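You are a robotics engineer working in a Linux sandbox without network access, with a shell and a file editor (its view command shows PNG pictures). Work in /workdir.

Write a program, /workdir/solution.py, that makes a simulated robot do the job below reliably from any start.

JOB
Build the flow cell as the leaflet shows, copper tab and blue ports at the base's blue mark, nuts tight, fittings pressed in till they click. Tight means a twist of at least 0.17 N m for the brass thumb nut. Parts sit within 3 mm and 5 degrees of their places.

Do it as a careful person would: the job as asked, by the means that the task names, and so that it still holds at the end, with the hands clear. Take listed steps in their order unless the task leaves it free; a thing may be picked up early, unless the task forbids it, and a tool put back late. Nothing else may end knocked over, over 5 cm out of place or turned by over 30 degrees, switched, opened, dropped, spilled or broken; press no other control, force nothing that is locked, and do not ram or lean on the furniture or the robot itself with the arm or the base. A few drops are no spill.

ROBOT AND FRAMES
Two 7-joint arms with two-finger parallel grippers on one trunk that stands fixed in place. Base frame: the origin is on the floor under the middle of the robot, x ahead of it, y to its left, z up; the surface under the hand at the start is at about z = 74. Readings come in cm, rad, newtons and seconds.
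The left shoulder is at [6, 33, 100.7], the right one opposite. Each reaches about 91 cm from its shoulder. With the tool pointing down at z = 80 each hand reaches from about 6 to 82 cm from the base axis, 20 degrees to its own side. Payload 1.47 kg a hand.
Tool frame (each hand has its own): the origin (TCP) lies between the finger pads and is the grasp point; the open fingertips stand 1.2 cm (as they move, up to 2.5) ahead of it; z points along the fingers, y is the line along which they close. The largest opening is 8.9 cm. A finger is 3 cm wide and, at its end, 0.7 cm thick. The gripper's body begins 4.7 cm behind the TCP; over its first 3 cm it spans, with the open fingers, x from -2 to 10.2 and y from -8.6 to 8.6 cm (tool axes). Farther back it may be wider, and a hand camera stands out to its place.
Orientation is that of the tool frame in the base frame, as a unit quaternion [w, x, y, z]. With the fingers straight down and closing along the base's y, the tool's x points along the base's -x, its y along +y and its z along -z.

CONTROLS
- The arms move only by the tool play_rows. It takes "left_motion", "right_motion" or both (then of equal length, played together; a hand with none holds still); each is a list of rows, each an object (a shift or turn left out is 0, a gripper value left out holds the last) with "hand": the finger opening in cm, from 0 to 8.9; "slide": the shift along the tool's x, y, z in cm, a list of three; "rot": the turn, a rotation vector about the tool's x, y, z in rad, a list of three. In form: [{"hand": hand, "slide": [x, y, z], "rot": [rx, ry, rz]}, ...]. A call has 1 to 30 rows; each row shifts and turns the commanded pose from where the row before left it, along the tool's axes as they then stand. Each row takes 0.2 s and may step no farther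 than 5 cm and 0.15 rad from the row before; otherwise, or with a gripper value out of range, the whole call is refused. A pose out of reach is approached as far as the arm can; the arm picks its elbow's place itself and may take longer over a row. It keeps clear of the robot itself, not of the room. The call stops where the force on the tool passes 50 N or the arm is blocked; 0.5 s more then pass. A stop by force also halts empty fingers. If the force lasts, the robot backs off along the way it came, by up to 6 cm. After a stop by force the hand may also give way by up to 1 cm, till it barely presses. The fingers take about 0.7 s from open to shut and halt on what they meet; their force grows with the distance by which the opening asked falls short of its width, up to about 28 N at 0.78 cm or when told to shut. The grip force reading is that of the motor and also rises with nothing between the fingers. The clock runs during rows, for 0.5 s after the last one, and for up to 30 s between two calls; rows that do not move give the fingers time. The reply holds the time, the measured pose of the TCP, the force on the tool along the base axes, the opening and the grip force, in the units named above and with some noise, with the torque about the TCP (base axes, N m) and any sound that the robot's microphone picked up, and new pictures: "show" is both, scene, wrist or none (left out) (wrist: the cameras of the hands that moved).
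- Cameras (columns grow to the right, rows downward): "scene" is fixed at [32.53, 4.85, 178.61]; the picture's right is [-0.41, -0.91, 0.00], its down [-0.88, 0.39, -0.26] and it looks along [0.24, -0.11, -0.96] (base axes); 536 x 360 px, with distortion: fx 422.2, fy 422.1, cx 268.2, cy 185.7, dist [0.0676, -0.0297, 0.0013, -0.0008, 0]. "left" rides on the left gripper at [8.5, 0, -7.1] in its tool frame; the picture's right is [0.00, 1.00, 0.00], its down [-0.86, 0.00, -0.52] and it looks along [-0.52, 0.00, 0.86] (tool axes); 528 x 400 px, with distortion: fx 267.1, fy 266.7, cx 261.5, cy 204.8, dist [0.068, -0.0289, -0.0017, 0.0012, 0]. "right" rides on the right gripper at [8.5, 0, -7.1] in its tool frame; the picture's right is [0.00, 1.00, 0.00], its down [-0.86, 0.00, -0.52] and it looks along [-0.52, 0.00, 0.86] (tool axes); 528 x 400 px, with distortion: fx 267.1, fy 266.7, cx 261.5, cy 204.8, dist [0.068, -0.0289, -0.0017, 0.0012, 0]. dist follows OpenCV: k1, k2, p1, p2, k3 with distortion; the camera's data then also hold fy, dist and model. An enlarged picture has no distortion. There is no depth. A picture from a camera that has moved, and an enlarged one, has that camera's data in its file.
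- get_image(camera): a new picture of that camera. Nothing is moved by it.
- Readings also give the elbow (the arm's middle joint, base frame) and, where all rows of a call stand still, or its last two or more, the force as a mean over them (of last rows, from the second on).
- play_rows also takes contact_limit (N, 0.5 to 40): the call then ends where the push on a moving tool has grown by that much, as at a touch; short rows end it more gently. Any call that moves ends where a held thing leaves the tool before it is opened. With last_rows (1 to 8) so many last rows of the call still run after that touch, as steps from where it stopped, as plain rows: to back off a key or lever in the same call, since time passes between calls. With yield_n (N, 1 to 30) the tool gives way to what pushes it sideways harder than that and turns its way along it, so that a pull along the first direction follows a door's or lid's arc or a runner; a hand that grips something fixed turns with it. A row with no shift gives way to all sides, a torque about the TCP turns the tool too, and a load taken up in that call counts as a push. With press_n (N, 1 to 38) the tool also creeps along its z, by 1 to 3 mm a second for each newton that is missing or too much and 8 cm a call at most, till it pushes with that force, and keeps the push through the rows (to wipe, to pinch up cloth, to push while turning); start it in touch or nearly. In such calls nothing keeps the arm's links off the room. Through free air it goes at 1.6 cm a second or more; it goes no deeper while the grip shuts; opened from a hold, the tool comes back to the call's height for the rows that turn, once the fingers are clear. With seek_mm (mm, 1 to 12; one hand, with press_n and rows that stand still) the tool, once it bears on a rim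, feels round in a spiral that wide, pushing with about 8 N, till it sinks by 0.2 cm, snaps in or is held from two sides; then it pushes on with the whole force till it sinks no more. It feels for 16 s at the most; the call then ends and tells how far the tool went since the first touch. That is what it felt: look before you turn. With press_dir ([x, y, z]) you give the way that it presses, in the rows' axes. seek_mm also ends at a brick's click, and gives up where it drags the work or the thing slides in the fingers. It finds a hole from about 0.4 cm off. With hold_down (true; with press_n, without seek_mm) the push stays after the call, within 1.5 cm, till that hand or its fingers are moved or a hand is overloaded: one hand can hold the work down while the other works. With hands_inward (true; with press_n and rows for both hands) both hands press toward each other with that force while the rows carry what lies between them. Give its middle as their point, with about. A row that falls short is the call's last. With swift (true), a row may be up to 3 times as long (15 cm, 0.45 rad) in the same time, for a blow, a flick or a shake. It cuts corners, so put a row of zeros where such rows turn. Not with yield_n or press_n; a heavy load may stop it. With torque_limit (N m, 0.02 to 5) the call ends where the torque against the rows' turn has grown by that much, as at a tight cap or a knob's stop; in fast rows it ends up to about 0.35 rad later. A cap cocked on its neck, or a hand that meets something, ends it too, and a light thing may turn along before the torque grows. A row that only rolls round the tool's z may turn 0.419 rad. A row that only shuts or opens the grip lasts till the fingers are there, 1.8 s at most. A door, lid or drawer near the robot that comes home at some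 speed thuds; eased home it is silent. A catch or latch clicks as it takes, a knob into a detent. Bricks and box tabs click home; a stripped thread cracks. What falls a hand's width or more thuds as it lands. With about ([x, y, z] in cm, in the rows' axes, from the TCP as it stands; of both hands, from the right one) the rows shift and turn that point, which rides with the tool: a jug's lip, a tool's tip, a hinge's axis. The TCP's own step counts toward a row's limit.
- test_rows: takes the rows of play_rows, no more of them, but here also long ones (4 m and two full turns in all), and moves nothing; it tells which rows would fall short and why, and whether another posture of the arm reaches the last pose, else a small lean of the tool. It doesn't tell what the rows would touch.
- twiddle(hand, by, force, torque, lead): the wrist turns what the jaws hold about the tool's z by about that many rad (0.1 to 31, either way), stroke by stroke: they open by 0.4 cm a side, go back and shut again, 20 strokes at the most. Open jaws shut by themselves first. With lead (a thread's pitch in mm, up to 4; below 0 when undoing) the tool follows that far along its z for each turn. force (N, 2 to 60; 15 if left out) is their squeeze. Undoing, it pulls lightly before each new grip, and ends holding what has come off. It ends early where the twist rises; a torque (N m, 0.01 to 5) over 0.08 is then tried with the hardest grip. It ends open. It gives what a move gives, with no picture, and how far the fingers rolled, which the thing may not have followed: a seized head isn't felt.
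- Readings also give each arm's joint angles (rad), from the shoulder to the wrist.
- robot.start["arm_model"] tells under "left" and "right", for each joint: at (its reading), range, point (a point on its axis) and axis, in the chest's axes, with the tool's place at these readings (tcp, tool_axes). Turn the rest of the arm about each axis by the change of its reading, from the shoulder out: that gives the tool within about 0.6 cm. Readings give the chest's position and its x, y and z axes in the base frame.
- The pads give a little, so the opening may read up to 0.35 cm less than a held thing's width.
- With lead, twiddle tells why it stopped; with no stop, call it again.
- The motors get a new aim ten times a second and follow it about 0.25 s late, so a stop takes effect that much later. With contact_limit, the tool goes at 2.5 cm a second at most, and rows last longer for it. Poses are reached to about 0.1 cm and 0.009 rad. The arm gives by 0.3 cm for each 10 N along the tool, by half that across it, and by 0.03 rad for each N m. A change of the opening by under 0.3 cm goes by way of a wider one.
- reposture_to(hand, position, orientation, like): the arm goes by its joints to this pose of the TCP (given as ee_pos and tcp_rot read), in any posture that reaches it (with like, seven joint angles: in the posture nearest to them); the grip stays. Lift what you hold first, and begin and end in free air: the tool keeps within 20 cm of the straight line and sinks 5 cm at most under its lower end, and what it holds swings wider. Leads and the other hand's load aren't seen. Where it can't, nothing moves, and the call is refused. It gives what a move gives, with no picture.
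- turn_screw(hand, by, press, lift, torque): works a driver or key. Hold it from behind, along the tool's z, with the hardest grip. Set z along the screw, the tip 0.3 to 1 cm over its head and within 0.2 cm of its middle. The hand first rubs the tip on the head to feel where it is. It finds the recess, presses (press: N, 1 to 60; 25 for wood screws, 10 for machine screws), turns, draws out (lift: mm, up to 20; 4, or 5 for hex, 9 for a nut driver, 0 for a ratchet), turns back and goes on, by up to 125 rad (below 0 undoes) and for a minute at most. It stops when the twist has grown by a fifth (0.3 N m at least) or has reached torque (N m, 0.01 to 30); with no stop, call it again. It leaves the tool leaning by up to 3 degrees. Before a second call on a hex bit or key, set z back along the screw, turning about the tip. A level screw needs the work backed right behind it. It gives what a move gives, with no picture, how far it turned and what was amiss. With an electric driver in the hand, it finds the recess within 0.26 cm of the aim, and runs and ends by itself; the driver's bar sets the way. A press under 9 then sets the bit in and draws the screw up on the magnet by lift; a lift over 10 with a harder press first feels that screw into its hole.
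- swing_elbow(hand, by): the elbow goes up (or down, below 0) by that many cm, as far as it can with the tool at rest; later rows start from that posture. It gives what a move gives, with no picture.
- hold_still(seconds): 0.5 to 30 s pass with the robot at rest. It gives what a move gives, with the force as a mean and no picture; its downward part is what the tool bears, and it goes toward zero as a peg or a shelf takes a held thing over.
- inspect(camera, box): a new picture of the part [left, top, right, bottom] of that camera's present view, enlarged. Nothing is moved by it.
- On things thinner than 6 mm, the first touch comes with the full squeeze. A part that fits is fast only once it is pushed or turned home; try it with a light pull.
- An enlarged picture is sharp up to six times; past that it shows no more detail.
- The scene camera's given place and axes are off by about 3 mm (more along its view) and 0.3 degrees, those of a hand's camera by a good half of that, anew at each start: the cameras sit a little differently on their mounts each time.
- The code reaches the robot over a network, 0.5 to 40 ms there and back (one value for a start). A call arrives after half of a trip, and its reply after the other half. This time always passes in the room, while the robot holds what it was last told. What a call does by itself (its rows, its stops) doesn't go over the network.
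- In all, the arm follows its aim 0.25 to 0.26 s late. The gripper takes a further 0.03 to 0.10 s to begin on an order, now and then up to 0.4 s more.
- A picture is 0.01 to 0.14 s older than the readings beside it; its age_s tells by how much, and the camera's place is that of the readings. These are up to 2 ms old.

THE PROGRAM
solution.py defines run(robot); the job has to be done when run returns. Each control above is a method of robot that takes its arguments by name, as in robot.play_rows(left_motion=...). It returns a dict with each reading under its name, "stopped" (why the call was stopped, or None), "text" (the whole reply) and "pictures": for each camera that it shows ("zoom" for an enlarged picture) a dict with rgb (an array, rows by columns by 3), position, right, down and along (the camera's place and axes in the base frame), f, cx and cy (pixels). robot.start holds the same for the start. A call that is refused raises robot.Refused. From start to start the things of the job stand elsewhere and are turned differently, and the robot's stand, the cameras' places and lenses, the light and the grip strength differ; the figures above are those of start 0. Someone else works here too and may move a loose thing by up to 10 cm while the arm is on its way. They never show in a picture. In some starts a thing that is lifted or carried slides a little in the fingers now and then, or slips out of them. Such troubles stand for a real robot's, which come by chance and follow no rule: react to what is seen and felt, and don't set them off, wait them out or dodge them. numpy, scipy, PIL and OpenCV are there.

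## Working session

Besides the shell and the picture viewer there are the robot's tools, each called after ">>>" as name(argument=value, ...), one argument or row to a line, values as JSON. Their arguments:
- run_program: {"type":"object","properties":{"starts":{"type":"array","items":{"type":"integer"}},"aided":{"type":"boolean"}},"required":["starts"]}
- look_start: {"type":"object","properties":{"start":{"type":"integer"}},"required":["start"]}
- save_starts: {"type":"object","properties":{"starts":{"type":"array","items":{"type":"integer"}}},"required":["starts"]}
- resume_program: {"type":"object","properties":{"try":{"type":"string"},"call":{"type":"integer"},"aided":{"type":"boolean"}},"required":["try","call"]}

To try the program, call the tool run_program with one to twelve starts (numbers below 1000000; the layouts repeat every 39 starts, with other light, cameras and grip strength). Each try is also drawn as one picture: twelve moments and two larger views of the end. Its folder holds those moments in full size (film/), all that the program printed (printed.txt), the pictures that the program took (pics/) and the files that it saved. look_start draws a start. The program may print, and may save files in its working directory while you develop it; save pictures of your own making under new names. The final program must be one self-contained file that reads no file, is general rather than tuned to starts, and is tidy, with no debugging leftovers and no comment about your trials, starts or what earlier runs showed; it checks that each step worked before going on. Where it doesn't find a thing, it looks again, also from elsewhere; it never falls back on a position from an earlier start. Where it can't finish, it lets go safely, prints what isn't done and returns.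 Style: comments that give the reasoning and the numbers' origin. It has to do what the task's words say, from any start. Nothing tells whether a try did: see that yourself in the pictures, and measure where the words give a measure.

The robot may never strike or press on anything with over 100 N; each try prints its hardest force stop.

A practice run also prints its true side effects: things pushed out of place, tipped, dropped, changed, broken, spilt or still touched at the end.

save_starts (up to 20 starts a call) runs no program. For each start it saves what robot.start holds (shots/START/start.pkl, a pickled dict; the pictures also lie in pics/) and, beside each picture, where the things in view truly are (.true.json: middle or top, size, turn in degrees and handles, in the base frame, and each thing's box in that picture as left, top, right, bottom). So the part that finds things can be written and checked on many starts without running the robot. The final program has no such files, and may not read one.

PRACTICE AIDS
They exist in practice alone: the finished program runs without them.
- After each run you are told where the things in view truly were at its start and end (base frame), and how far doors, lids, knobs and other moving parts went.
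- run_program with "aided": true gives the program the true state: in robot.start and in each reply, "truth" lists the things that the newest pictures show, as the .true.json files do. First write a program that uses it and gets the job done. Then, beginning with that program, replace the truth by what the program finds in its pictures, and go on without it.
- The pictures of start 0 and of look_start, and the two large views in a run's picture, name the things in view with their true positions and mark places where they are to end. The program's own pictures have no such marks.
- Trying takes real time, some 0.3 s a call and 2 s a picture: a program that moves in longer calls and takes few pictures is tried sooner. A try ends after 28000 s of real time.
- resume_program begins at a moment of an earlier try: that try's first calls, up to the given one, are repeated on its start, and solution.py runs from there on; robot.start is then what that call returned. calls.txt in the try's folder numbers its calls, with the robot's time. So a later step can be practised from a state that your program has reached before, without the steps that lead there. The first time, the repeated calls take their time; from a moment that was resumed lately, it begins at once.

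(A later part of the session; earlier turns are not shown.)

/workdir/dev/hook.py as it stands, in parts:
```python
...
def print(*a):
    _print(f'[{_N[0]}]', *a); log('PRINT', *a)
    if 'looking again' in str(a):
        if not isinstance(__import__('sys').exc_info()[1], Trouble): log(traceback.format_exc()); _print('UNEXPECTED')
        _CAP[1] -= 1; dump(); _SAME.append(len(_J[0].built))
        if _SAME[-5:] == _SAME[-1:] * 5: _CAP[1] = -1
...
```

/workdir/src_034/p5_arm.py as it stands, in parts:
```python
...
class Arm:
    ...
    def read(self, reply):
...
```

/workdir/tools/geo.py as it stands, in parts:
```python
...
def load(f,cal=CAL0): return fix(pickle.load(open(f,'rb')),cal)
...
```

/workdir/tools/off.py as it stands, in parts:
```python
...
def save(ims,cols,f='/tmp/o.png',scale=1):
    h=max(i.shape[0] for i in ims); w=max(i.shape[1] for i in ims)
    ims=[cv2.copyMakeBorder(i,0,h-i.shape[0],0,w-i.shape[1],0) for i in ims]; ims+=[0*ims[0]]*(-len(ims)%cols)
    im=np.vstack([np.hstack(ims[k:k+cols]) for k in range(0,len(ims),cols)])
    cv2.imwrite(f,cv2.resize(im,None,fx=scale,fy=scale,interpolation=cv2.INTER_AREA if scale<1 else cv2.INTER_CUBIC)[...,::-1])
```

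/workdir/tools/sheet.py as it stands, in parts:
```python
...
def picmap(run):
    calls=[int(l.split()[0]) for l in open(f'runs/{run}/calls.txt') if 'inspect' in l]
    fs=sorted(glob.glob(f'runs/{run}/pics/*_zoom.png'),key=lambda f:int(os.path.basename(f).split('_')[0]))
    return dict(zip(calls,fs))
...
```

View /workdir/pics/ends_034.png

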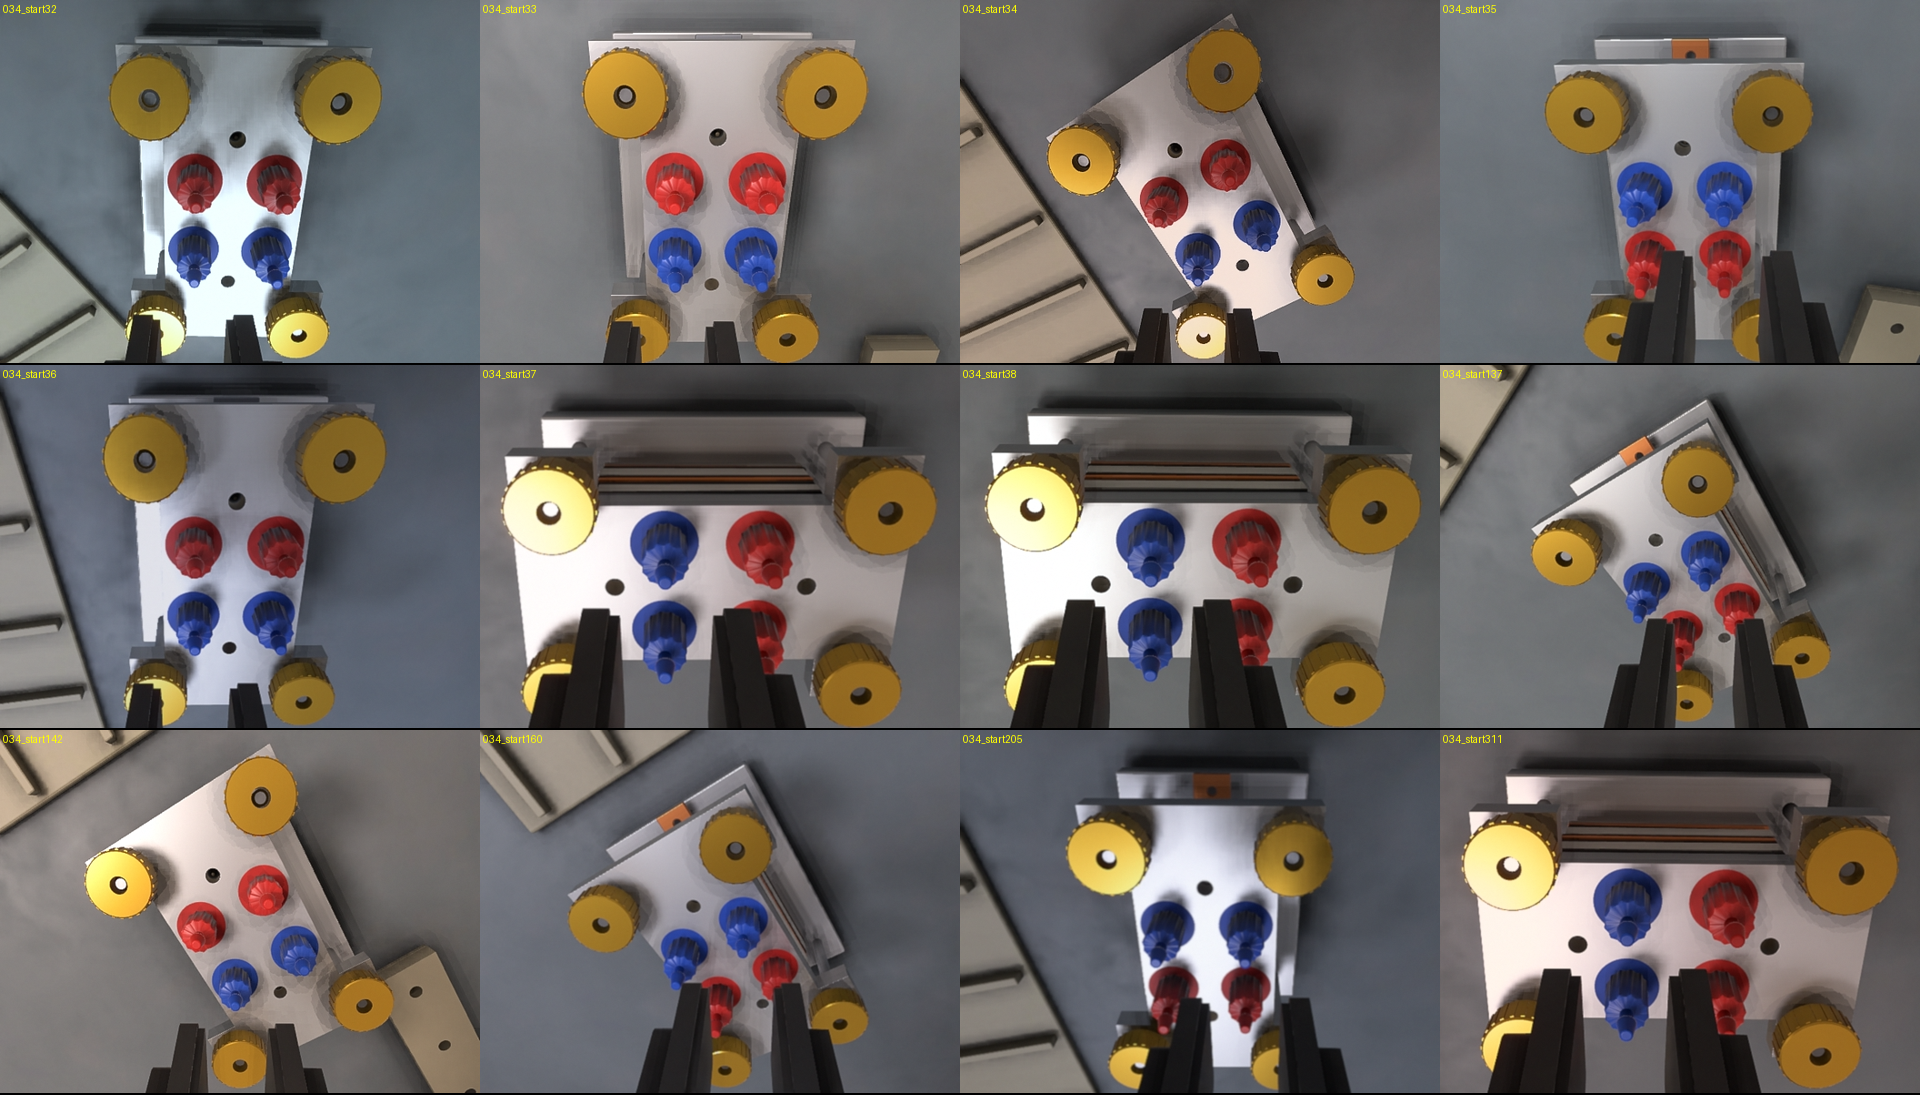

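```bash
cd /workdir && cat tools/sheet.py tools/surveys.py; python3 tools/surveys.py 034_start137 034_start160 034_start35 034_start37 034_start38 034_start142 034_start205 034_start311 034_start32 034_start33 034_start34 034_start36; ls runs/034_start32/pics | wc -l; ls runs/034_start32/film
```

```text
import sys,glob,os
from PIL import Image, ImageDraw
def picmap(run):
    calls=[int(l.split()[0]) for l in open(f'runs/{run}/calls.txt') if 'inspect' in l]
    fs=sorted(glob.glob(f'runs/{run}/pics/*_zoom.png'),key=lambda f:int(os.path.basename(f).split('_')[0]))
    return dict(zip(calls,fs))
if __name__=='__main__':
    run=sys.argv[1]; out=sys.argv[2]; nums=sys.argv[3:]; M=picmap(run)
    ims=[]
    for n in nums:
        f=M[int(n)] if int(n)>0 else list(M.values())[int(n)]
        im=Image.open(f).convert('RGB'); im.thumbnail((420,330)); ImageDraw.Draw(im).text((3,3),n,fill=(255,255,0)); ims.append(im)
    c=min(4,len(ims)); r=(len(ims)+c-1)//c
    S=Image.new('RGB',(c*420,r*330))
    for i,im in enumerate(ims): S.paste(im,((i%c)*420,(i//c)*330))
    S.save(out)
import sys,json
exec(open('tools/sheet.py').read().split("if __name__")[0])
for r in sys.argv[1:]:
    M=picmap(r); ns=list(M); hi=[json.load(open(M[n][:-3]+'json'))['position'][2]>117 for n in ns]
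    print(r,[ (ns[max(0,i-3):i], ns[i], ns[i+10:i+14]) for i in range(2,len(ns)) if hi[i] and not hi[i-1]])
034_start137 [([27, 29, 31], 33, [53, 55, 58, 66]), ([569, 577, 580], 589, [609, 611, 613, 615])]
034_start160 [([29, 31, 34], 44, [64, 66, 68, 70]), ([345, 354, 358], 370, [392, 399, 409, 417]), ([673, 681, 684], 693, [713, 715, 717, 719])]
034_start35 [([236, 240, 247], 256, [276, 278, 280, 282]), ([280, 282, 285], 296, [316, 318, 320, 322]), ([441, 449, 452], 461, [481, 483, 485, 487])]
034_start37 [([533, 542, 551], 562, [582, 584, 589, 597])]
034_start38 [([372, 381, 390], 400, [420, 422, 424, 426])]
034_start142 []
034_start205 []
034_start311 []
034_start32 []
034_start33 []
034_start34 []
034_start36 []
214
00_0s.png
01_37s.png
02_99s.png
03_152s.png
04_211s.png
05_325s.png
06_454s.png
07_729s.png
08_874s.png
09_1115s.png
10_1438s.png
11_1666s.png
```

View /workdir/runs/034_start37/film.png

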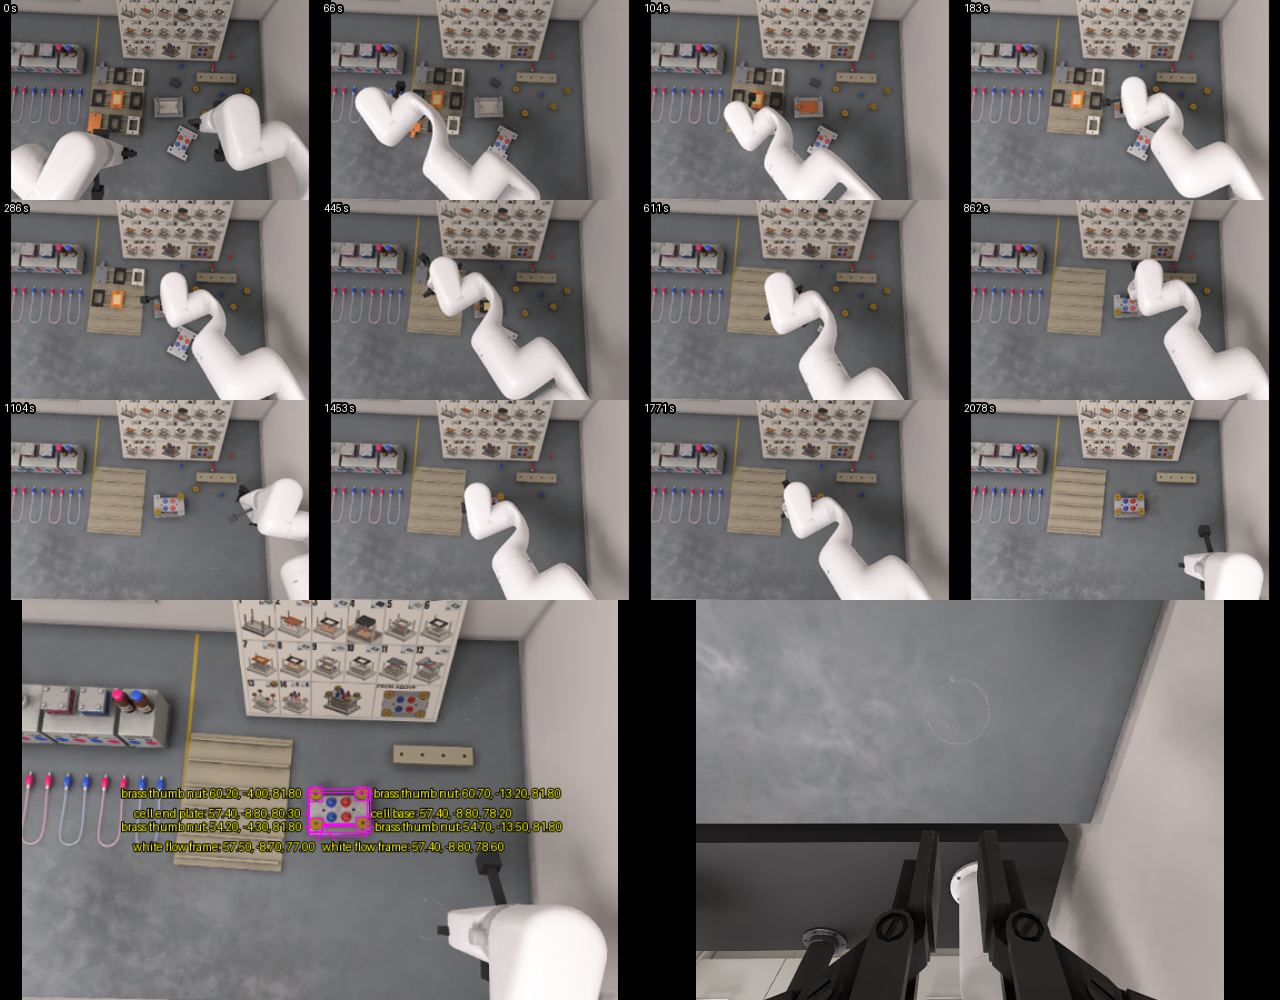

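```bash
cd /workdir && cat > tools/multi.py <<'E'
import sys,json
exec(open('tools/sheet.py').read().split("if __name__")[0])
def multi(out,items,c=5,W=384,H=290):
    S=Image.new('RGB',(c*W,((len(items)+c-1)//c)*H))
    for i,(r,n) in enumerate(items):
        im=Image.open(picmap(r)[n]).convert('RGB'); im.thumbnail((W,H)); ImageDraw.Draw(im).text((3,3),f'{r} #{n}',fill=(255,255,0)); S.paste(im,((i%c)*W,(i//c)*H))
    S.save(out)
def around(r,n,before,after):
    ns=list(picmap(r)); i=ns.index(n); return [(r,k) for k in ns[i-before:i]+ns[i+10:i+10+after]]
E
python3 - <<'E'
exec(open('tools/multi.py').read())
multi('pics/inc_034a.png',around('034_start137',33,2,3)+around('034_start137',589,3,7)+around('034_start37',562,6,4))
multi('pics/inc_034b.png',around('034_start160',693,3,7)+around('034_start35',461,3,2)+around('034_start38',400,3,2))
E
for s in 137 142 160 205 311 32 33 34 35 36 37 38; do echo $s $(grep -c twiddle runs/034_start$s/calls.txt); done
```

```text
137 15
142 17
160 15
205 17
311 18
32 15
33 18
34 17
35 19
36 15
37 19
38 17
```

View /workdir/pics/inc_034a.png

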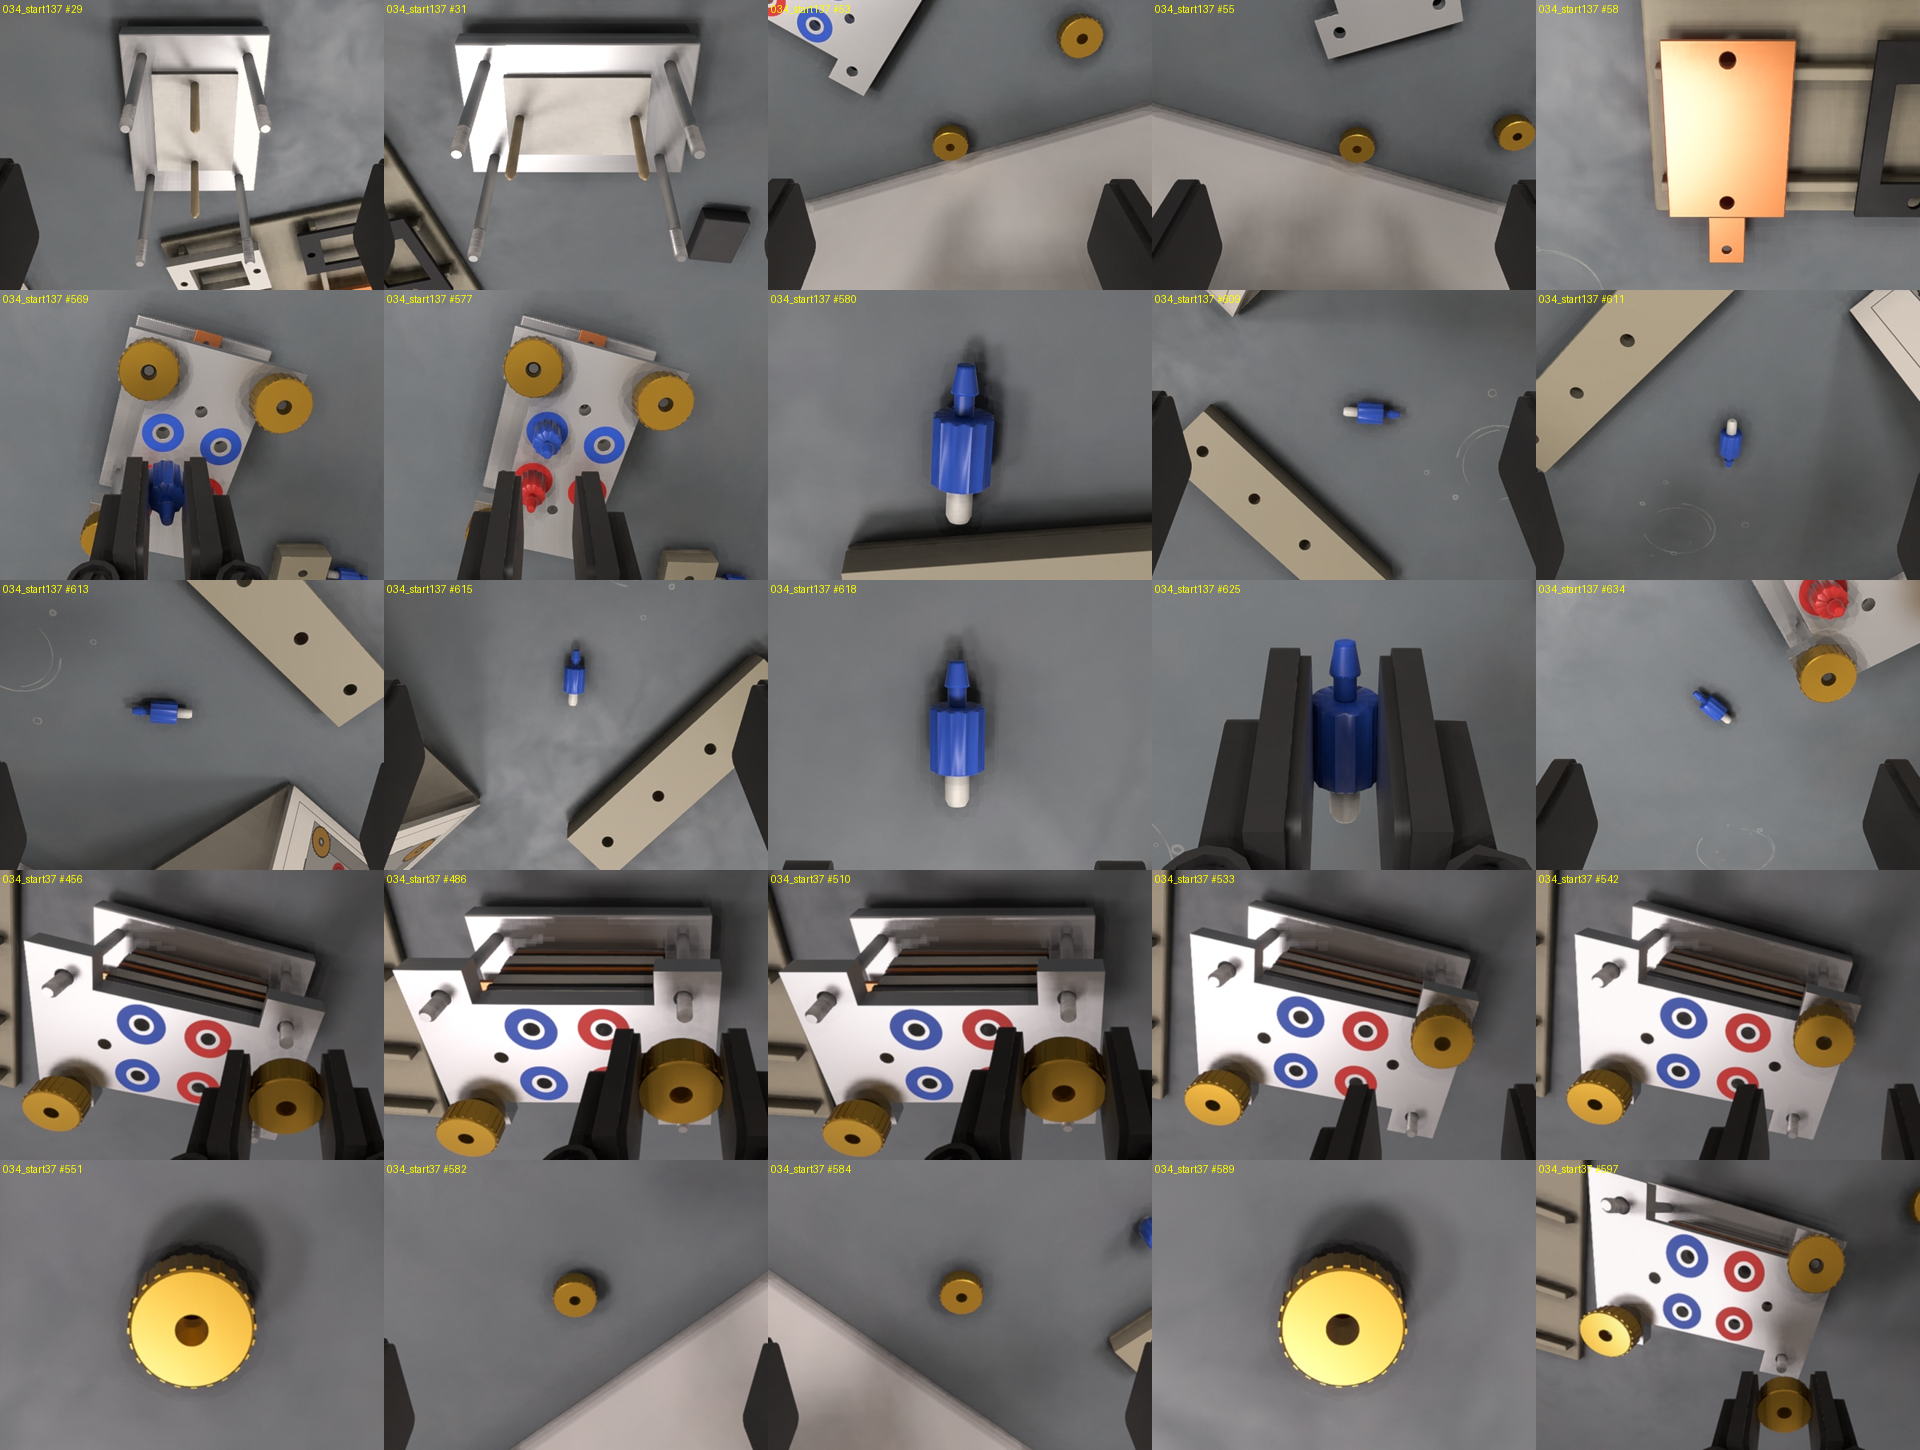

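View /workdir/pics/inc_034b.png

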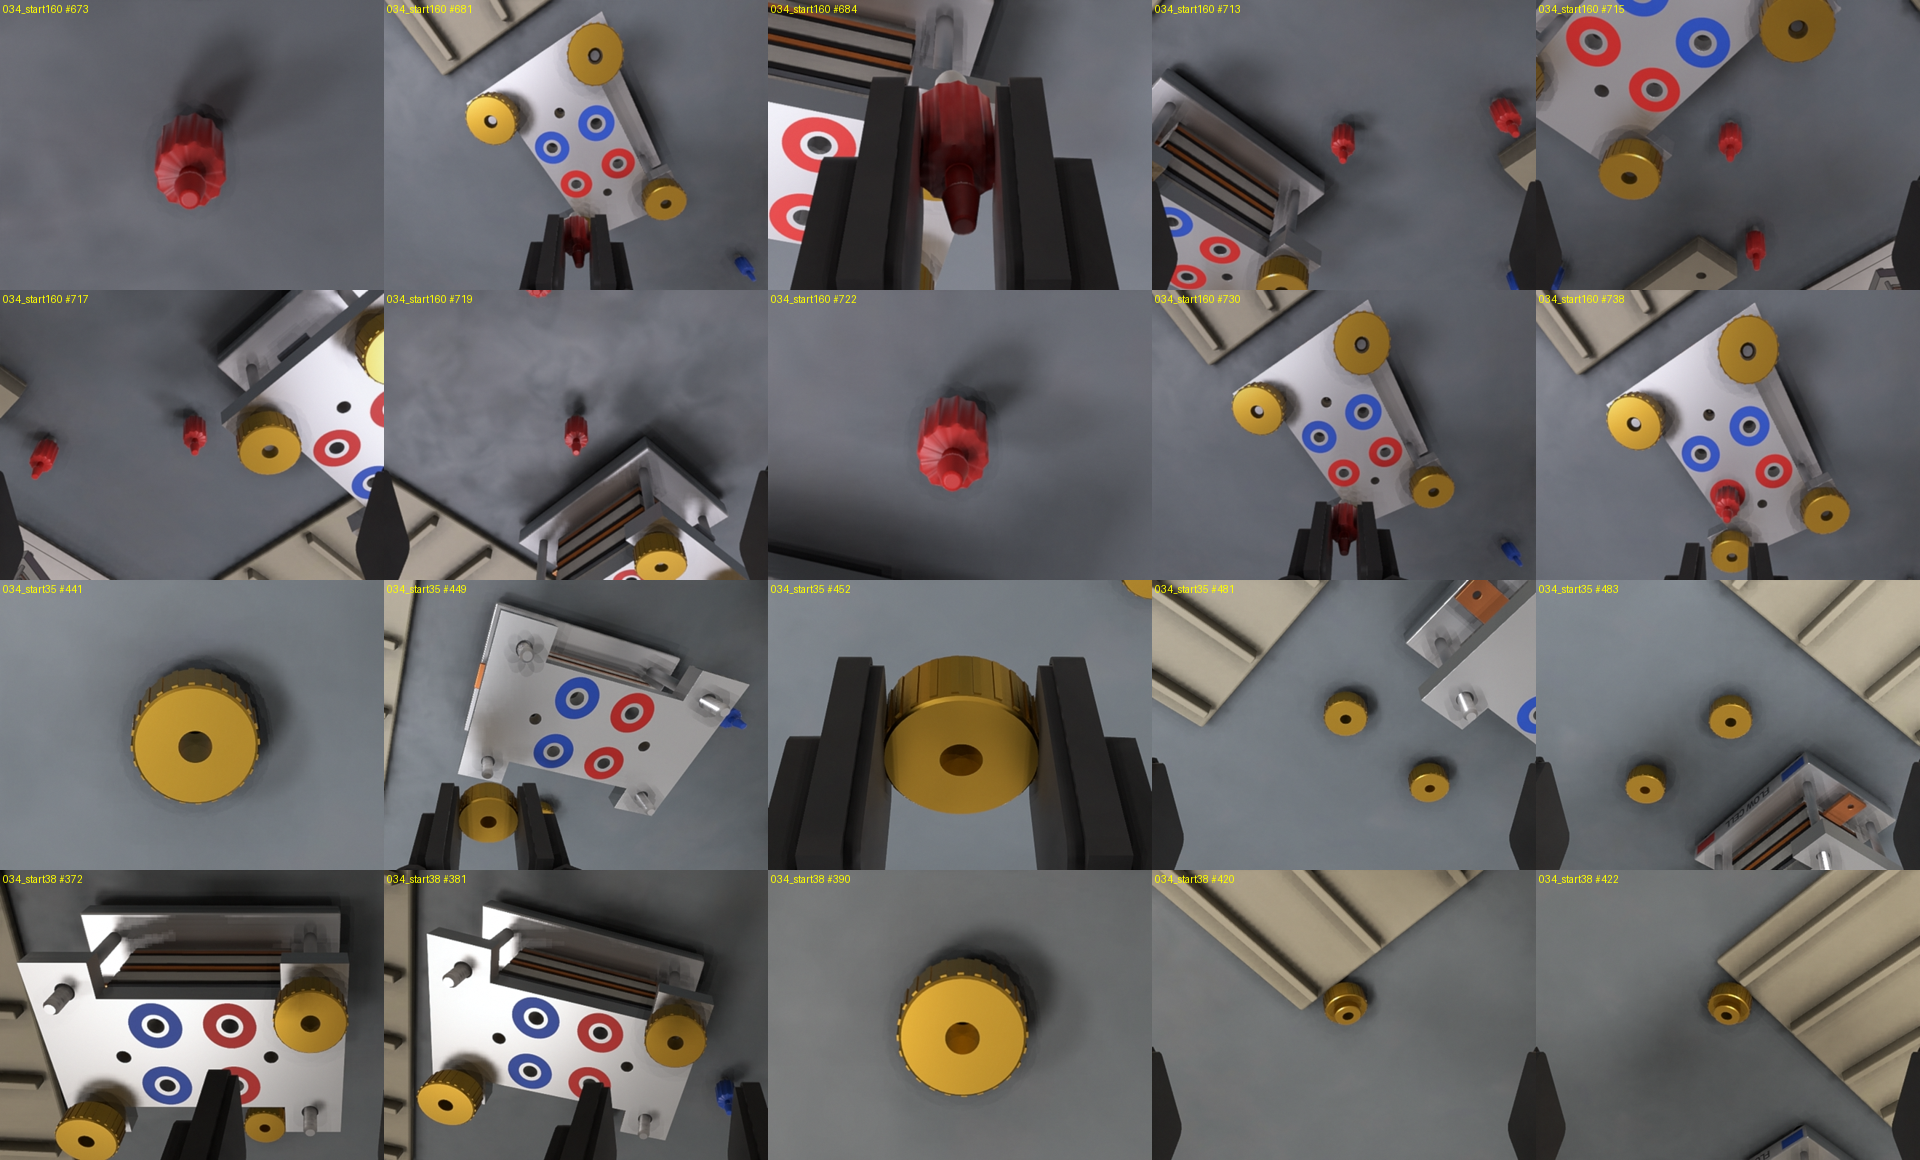

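```bash
cd /workdir && python3 - <<'E'
exec(open('tools/multi.py').read())
import numpy as np
B={137:(60.6,-19.4),142:(66.8,-9.8),160:(55.9,-8.1),205:(63.7,-8.7),311:(65.3,-19.2),32:(64.4,-9.7),33:(59.1,-14.2),34:(59.5,-6.5),35:(62.6,-8.2),36:(63.2,-6.8),37:(57.4,-8.8),38:(65.3,-19.3)}
S=Image.new('RGB',(12*160,12*130))
for row,(s,b) in enumerate(B.items()):
    M=picmap(f'034_start{s}'); col=0; ns=list(M)
    for i,(n,f) in enumerate(M.items()):
        if n<60: continue
        j=json.load(open(f[:-3]+'json')); d=np.array([*b,77])-np.array(j['position'])
        z=d@j['along']
        if z<5 or np.linalg.norm(d)>26: continue
        u=j['cx']+j['f']*(d@j['right'])/z; v=j['cy']+j['f']*(d@j['down'])/z
        im=Image.open(f).convert('RGB')
        if not(0.2*im.width<u<0.8*im.width and 0.15*im.height<v<0.85*im.height): continue
        if ns[i+1]-n==2: continue
        r=j['f']*5/z
        c=im.crop((int(u-r),int(v-r*.8125),int(u+r),int(v+r*.8125))).resize((160,130)); ImageDraw.Draw(c).text((2,2),f'{s} #{n}',fill=(255,255,0))
        S.paste(c,(col*160,row*130)); col+=1
        if col==12: break
S.save('pics/felt_034.png')
E
```

```text
(no output)
```

View /workdir/pics/felt_034.png

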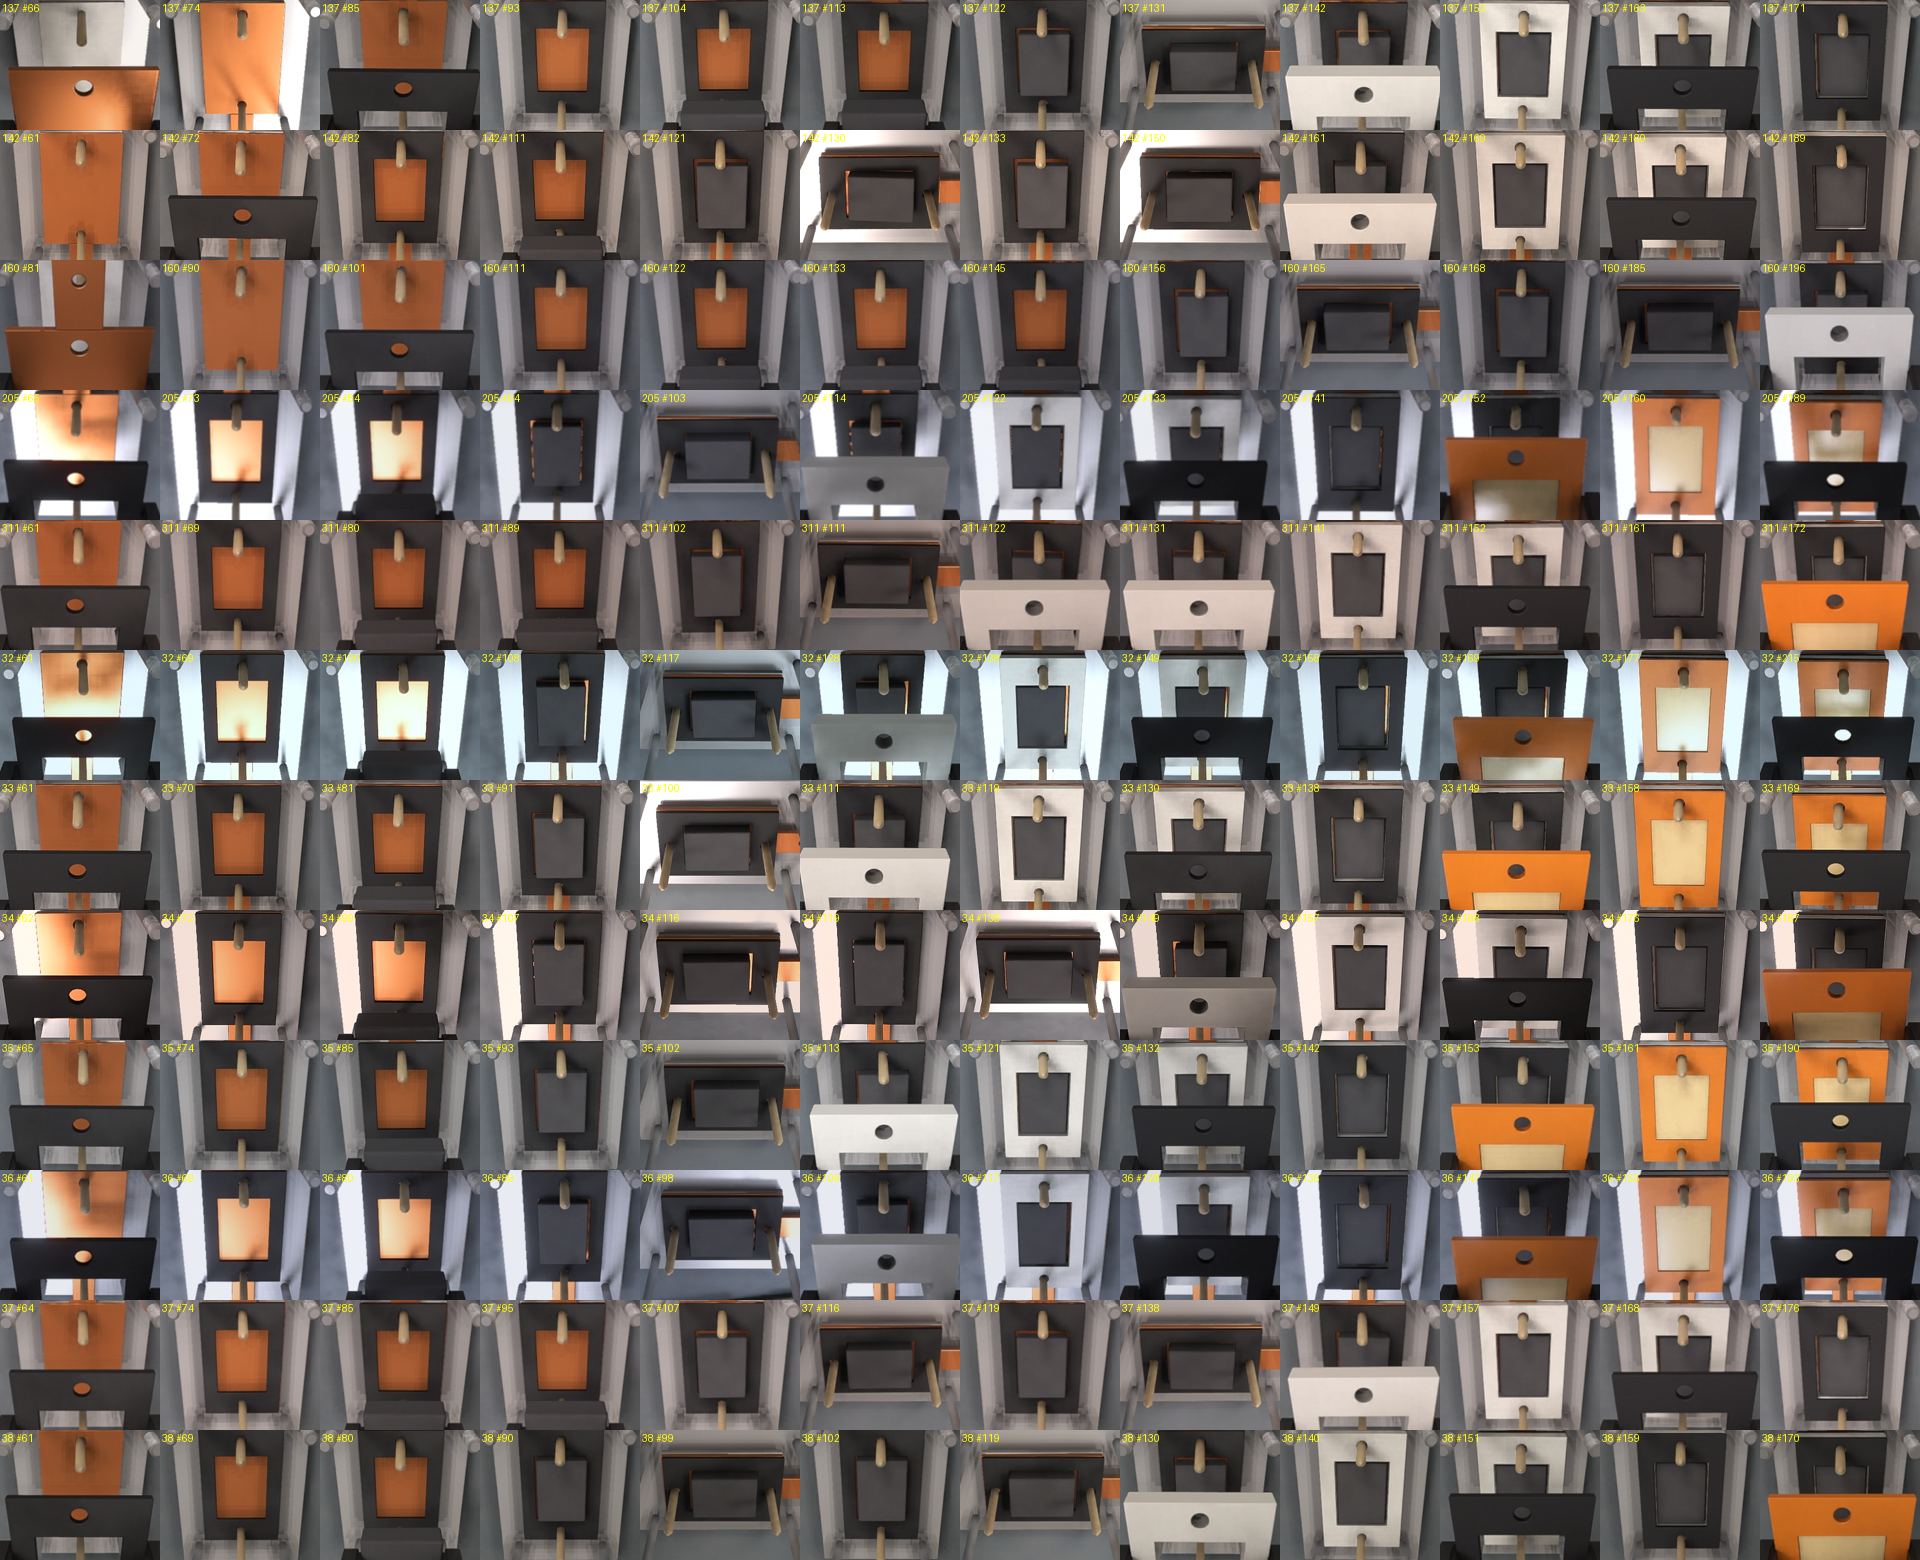

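```bash
cd /workdir && cmp solution.py runs/034_start32/solution.py && echo same; grep -nEi "open\(|pickle|truth|imwrite|debug|todo|trial|earlier|start [0-9]|run [0-9]|\bprint\(" solution.py; python3 -m pyflakes solution.py 2>&1 | head; python3 - <<'E'
import ast,re
s=open('/workdir/solution.py').read(); t=ast.parse(s)
names=[n.name for n in ast.walk(t) if isinstance(n,(ast.FunctionDef,ast.ClassDef))]+[x.id for n in t.body if isinstance(n,ast.Assign) for tt in n.targets for x in ast.walk(tt) if isinstance(x,ast.Name)]
print('unused:',[n for n in names if len(re.findall(r'\b'+n+r'\b',s))<2])
E
sed -n 1,60p solution.py
```

```text
same
2351:                print(f'{trouble}; looking again')
2363:        print(trouble)
2365:    print('Not done: ' + '; '.join(left) if left else 'The cell is built.')
python3.13: No module named pyflakes
unused: []
"""Builds the flow cell that the leaflet shows.

The right hand does the assembly; the left hand only brings parts that the right one cannot
reach.  Parts are found by fitting models of their edges to the hand cameras' pictures: roughly
in a survey from above, exactly from close by before each grasp, and once more in the fingers.
Lengths are in cm, angles in rad, forces in N; poses are 4 x 4 matrices in the base frame.
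"""
import collections
import functools
import itertools
import re

import cv2
import numpy as np
from scipy import fft, ndimage
from scipy.spatial.transform import Rotation

TABLE = 74.0
DEG = np.pi / 180


class Trouble(Exception):
    """A step did not work out; the text says what was seen or felt."""


class Refusal(Trouble):
    """The robot did not take an order, and nothing has moved."""


# ---------------------------------------------------------------------------------------------
# Poses
# ---------------------------------------------------------------------------------------------

def pose(x=0.0, y=0.0, z=0.0, yaw=0.0):
    c, s = np.cos(yaw), np.sin(yaw)
    return np.array([[c, -s, 0, x], [s, c, 0, y], [0, 0, 1, z], [0, 0, 0, 1.0]])


def step(shift=(0, 0, 0), turn=(0, 0, 0)):
    """The pose made of a shift and a rotation vector."""
    T = pose(*shift)
    T[:3, :3] = cv2.Rodrigues(np.asarray(turn, float))[0]
    return T


def inverse(T):
    return np.linalg.inv(T)


def place(T, points):
    return np.asarray(points, float) @ T[:3, :3].T + T[:3, 3]


def difference(A, B):
    """Shift and rotation vector that lead from pose A to pose B, in A's axes."""
    D = inverse(A) @ B
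    return np.r_[D[:3, 3], Rotation.from_matrix(D[:3, :3]).as_rotvec()]


def heading(T):
```

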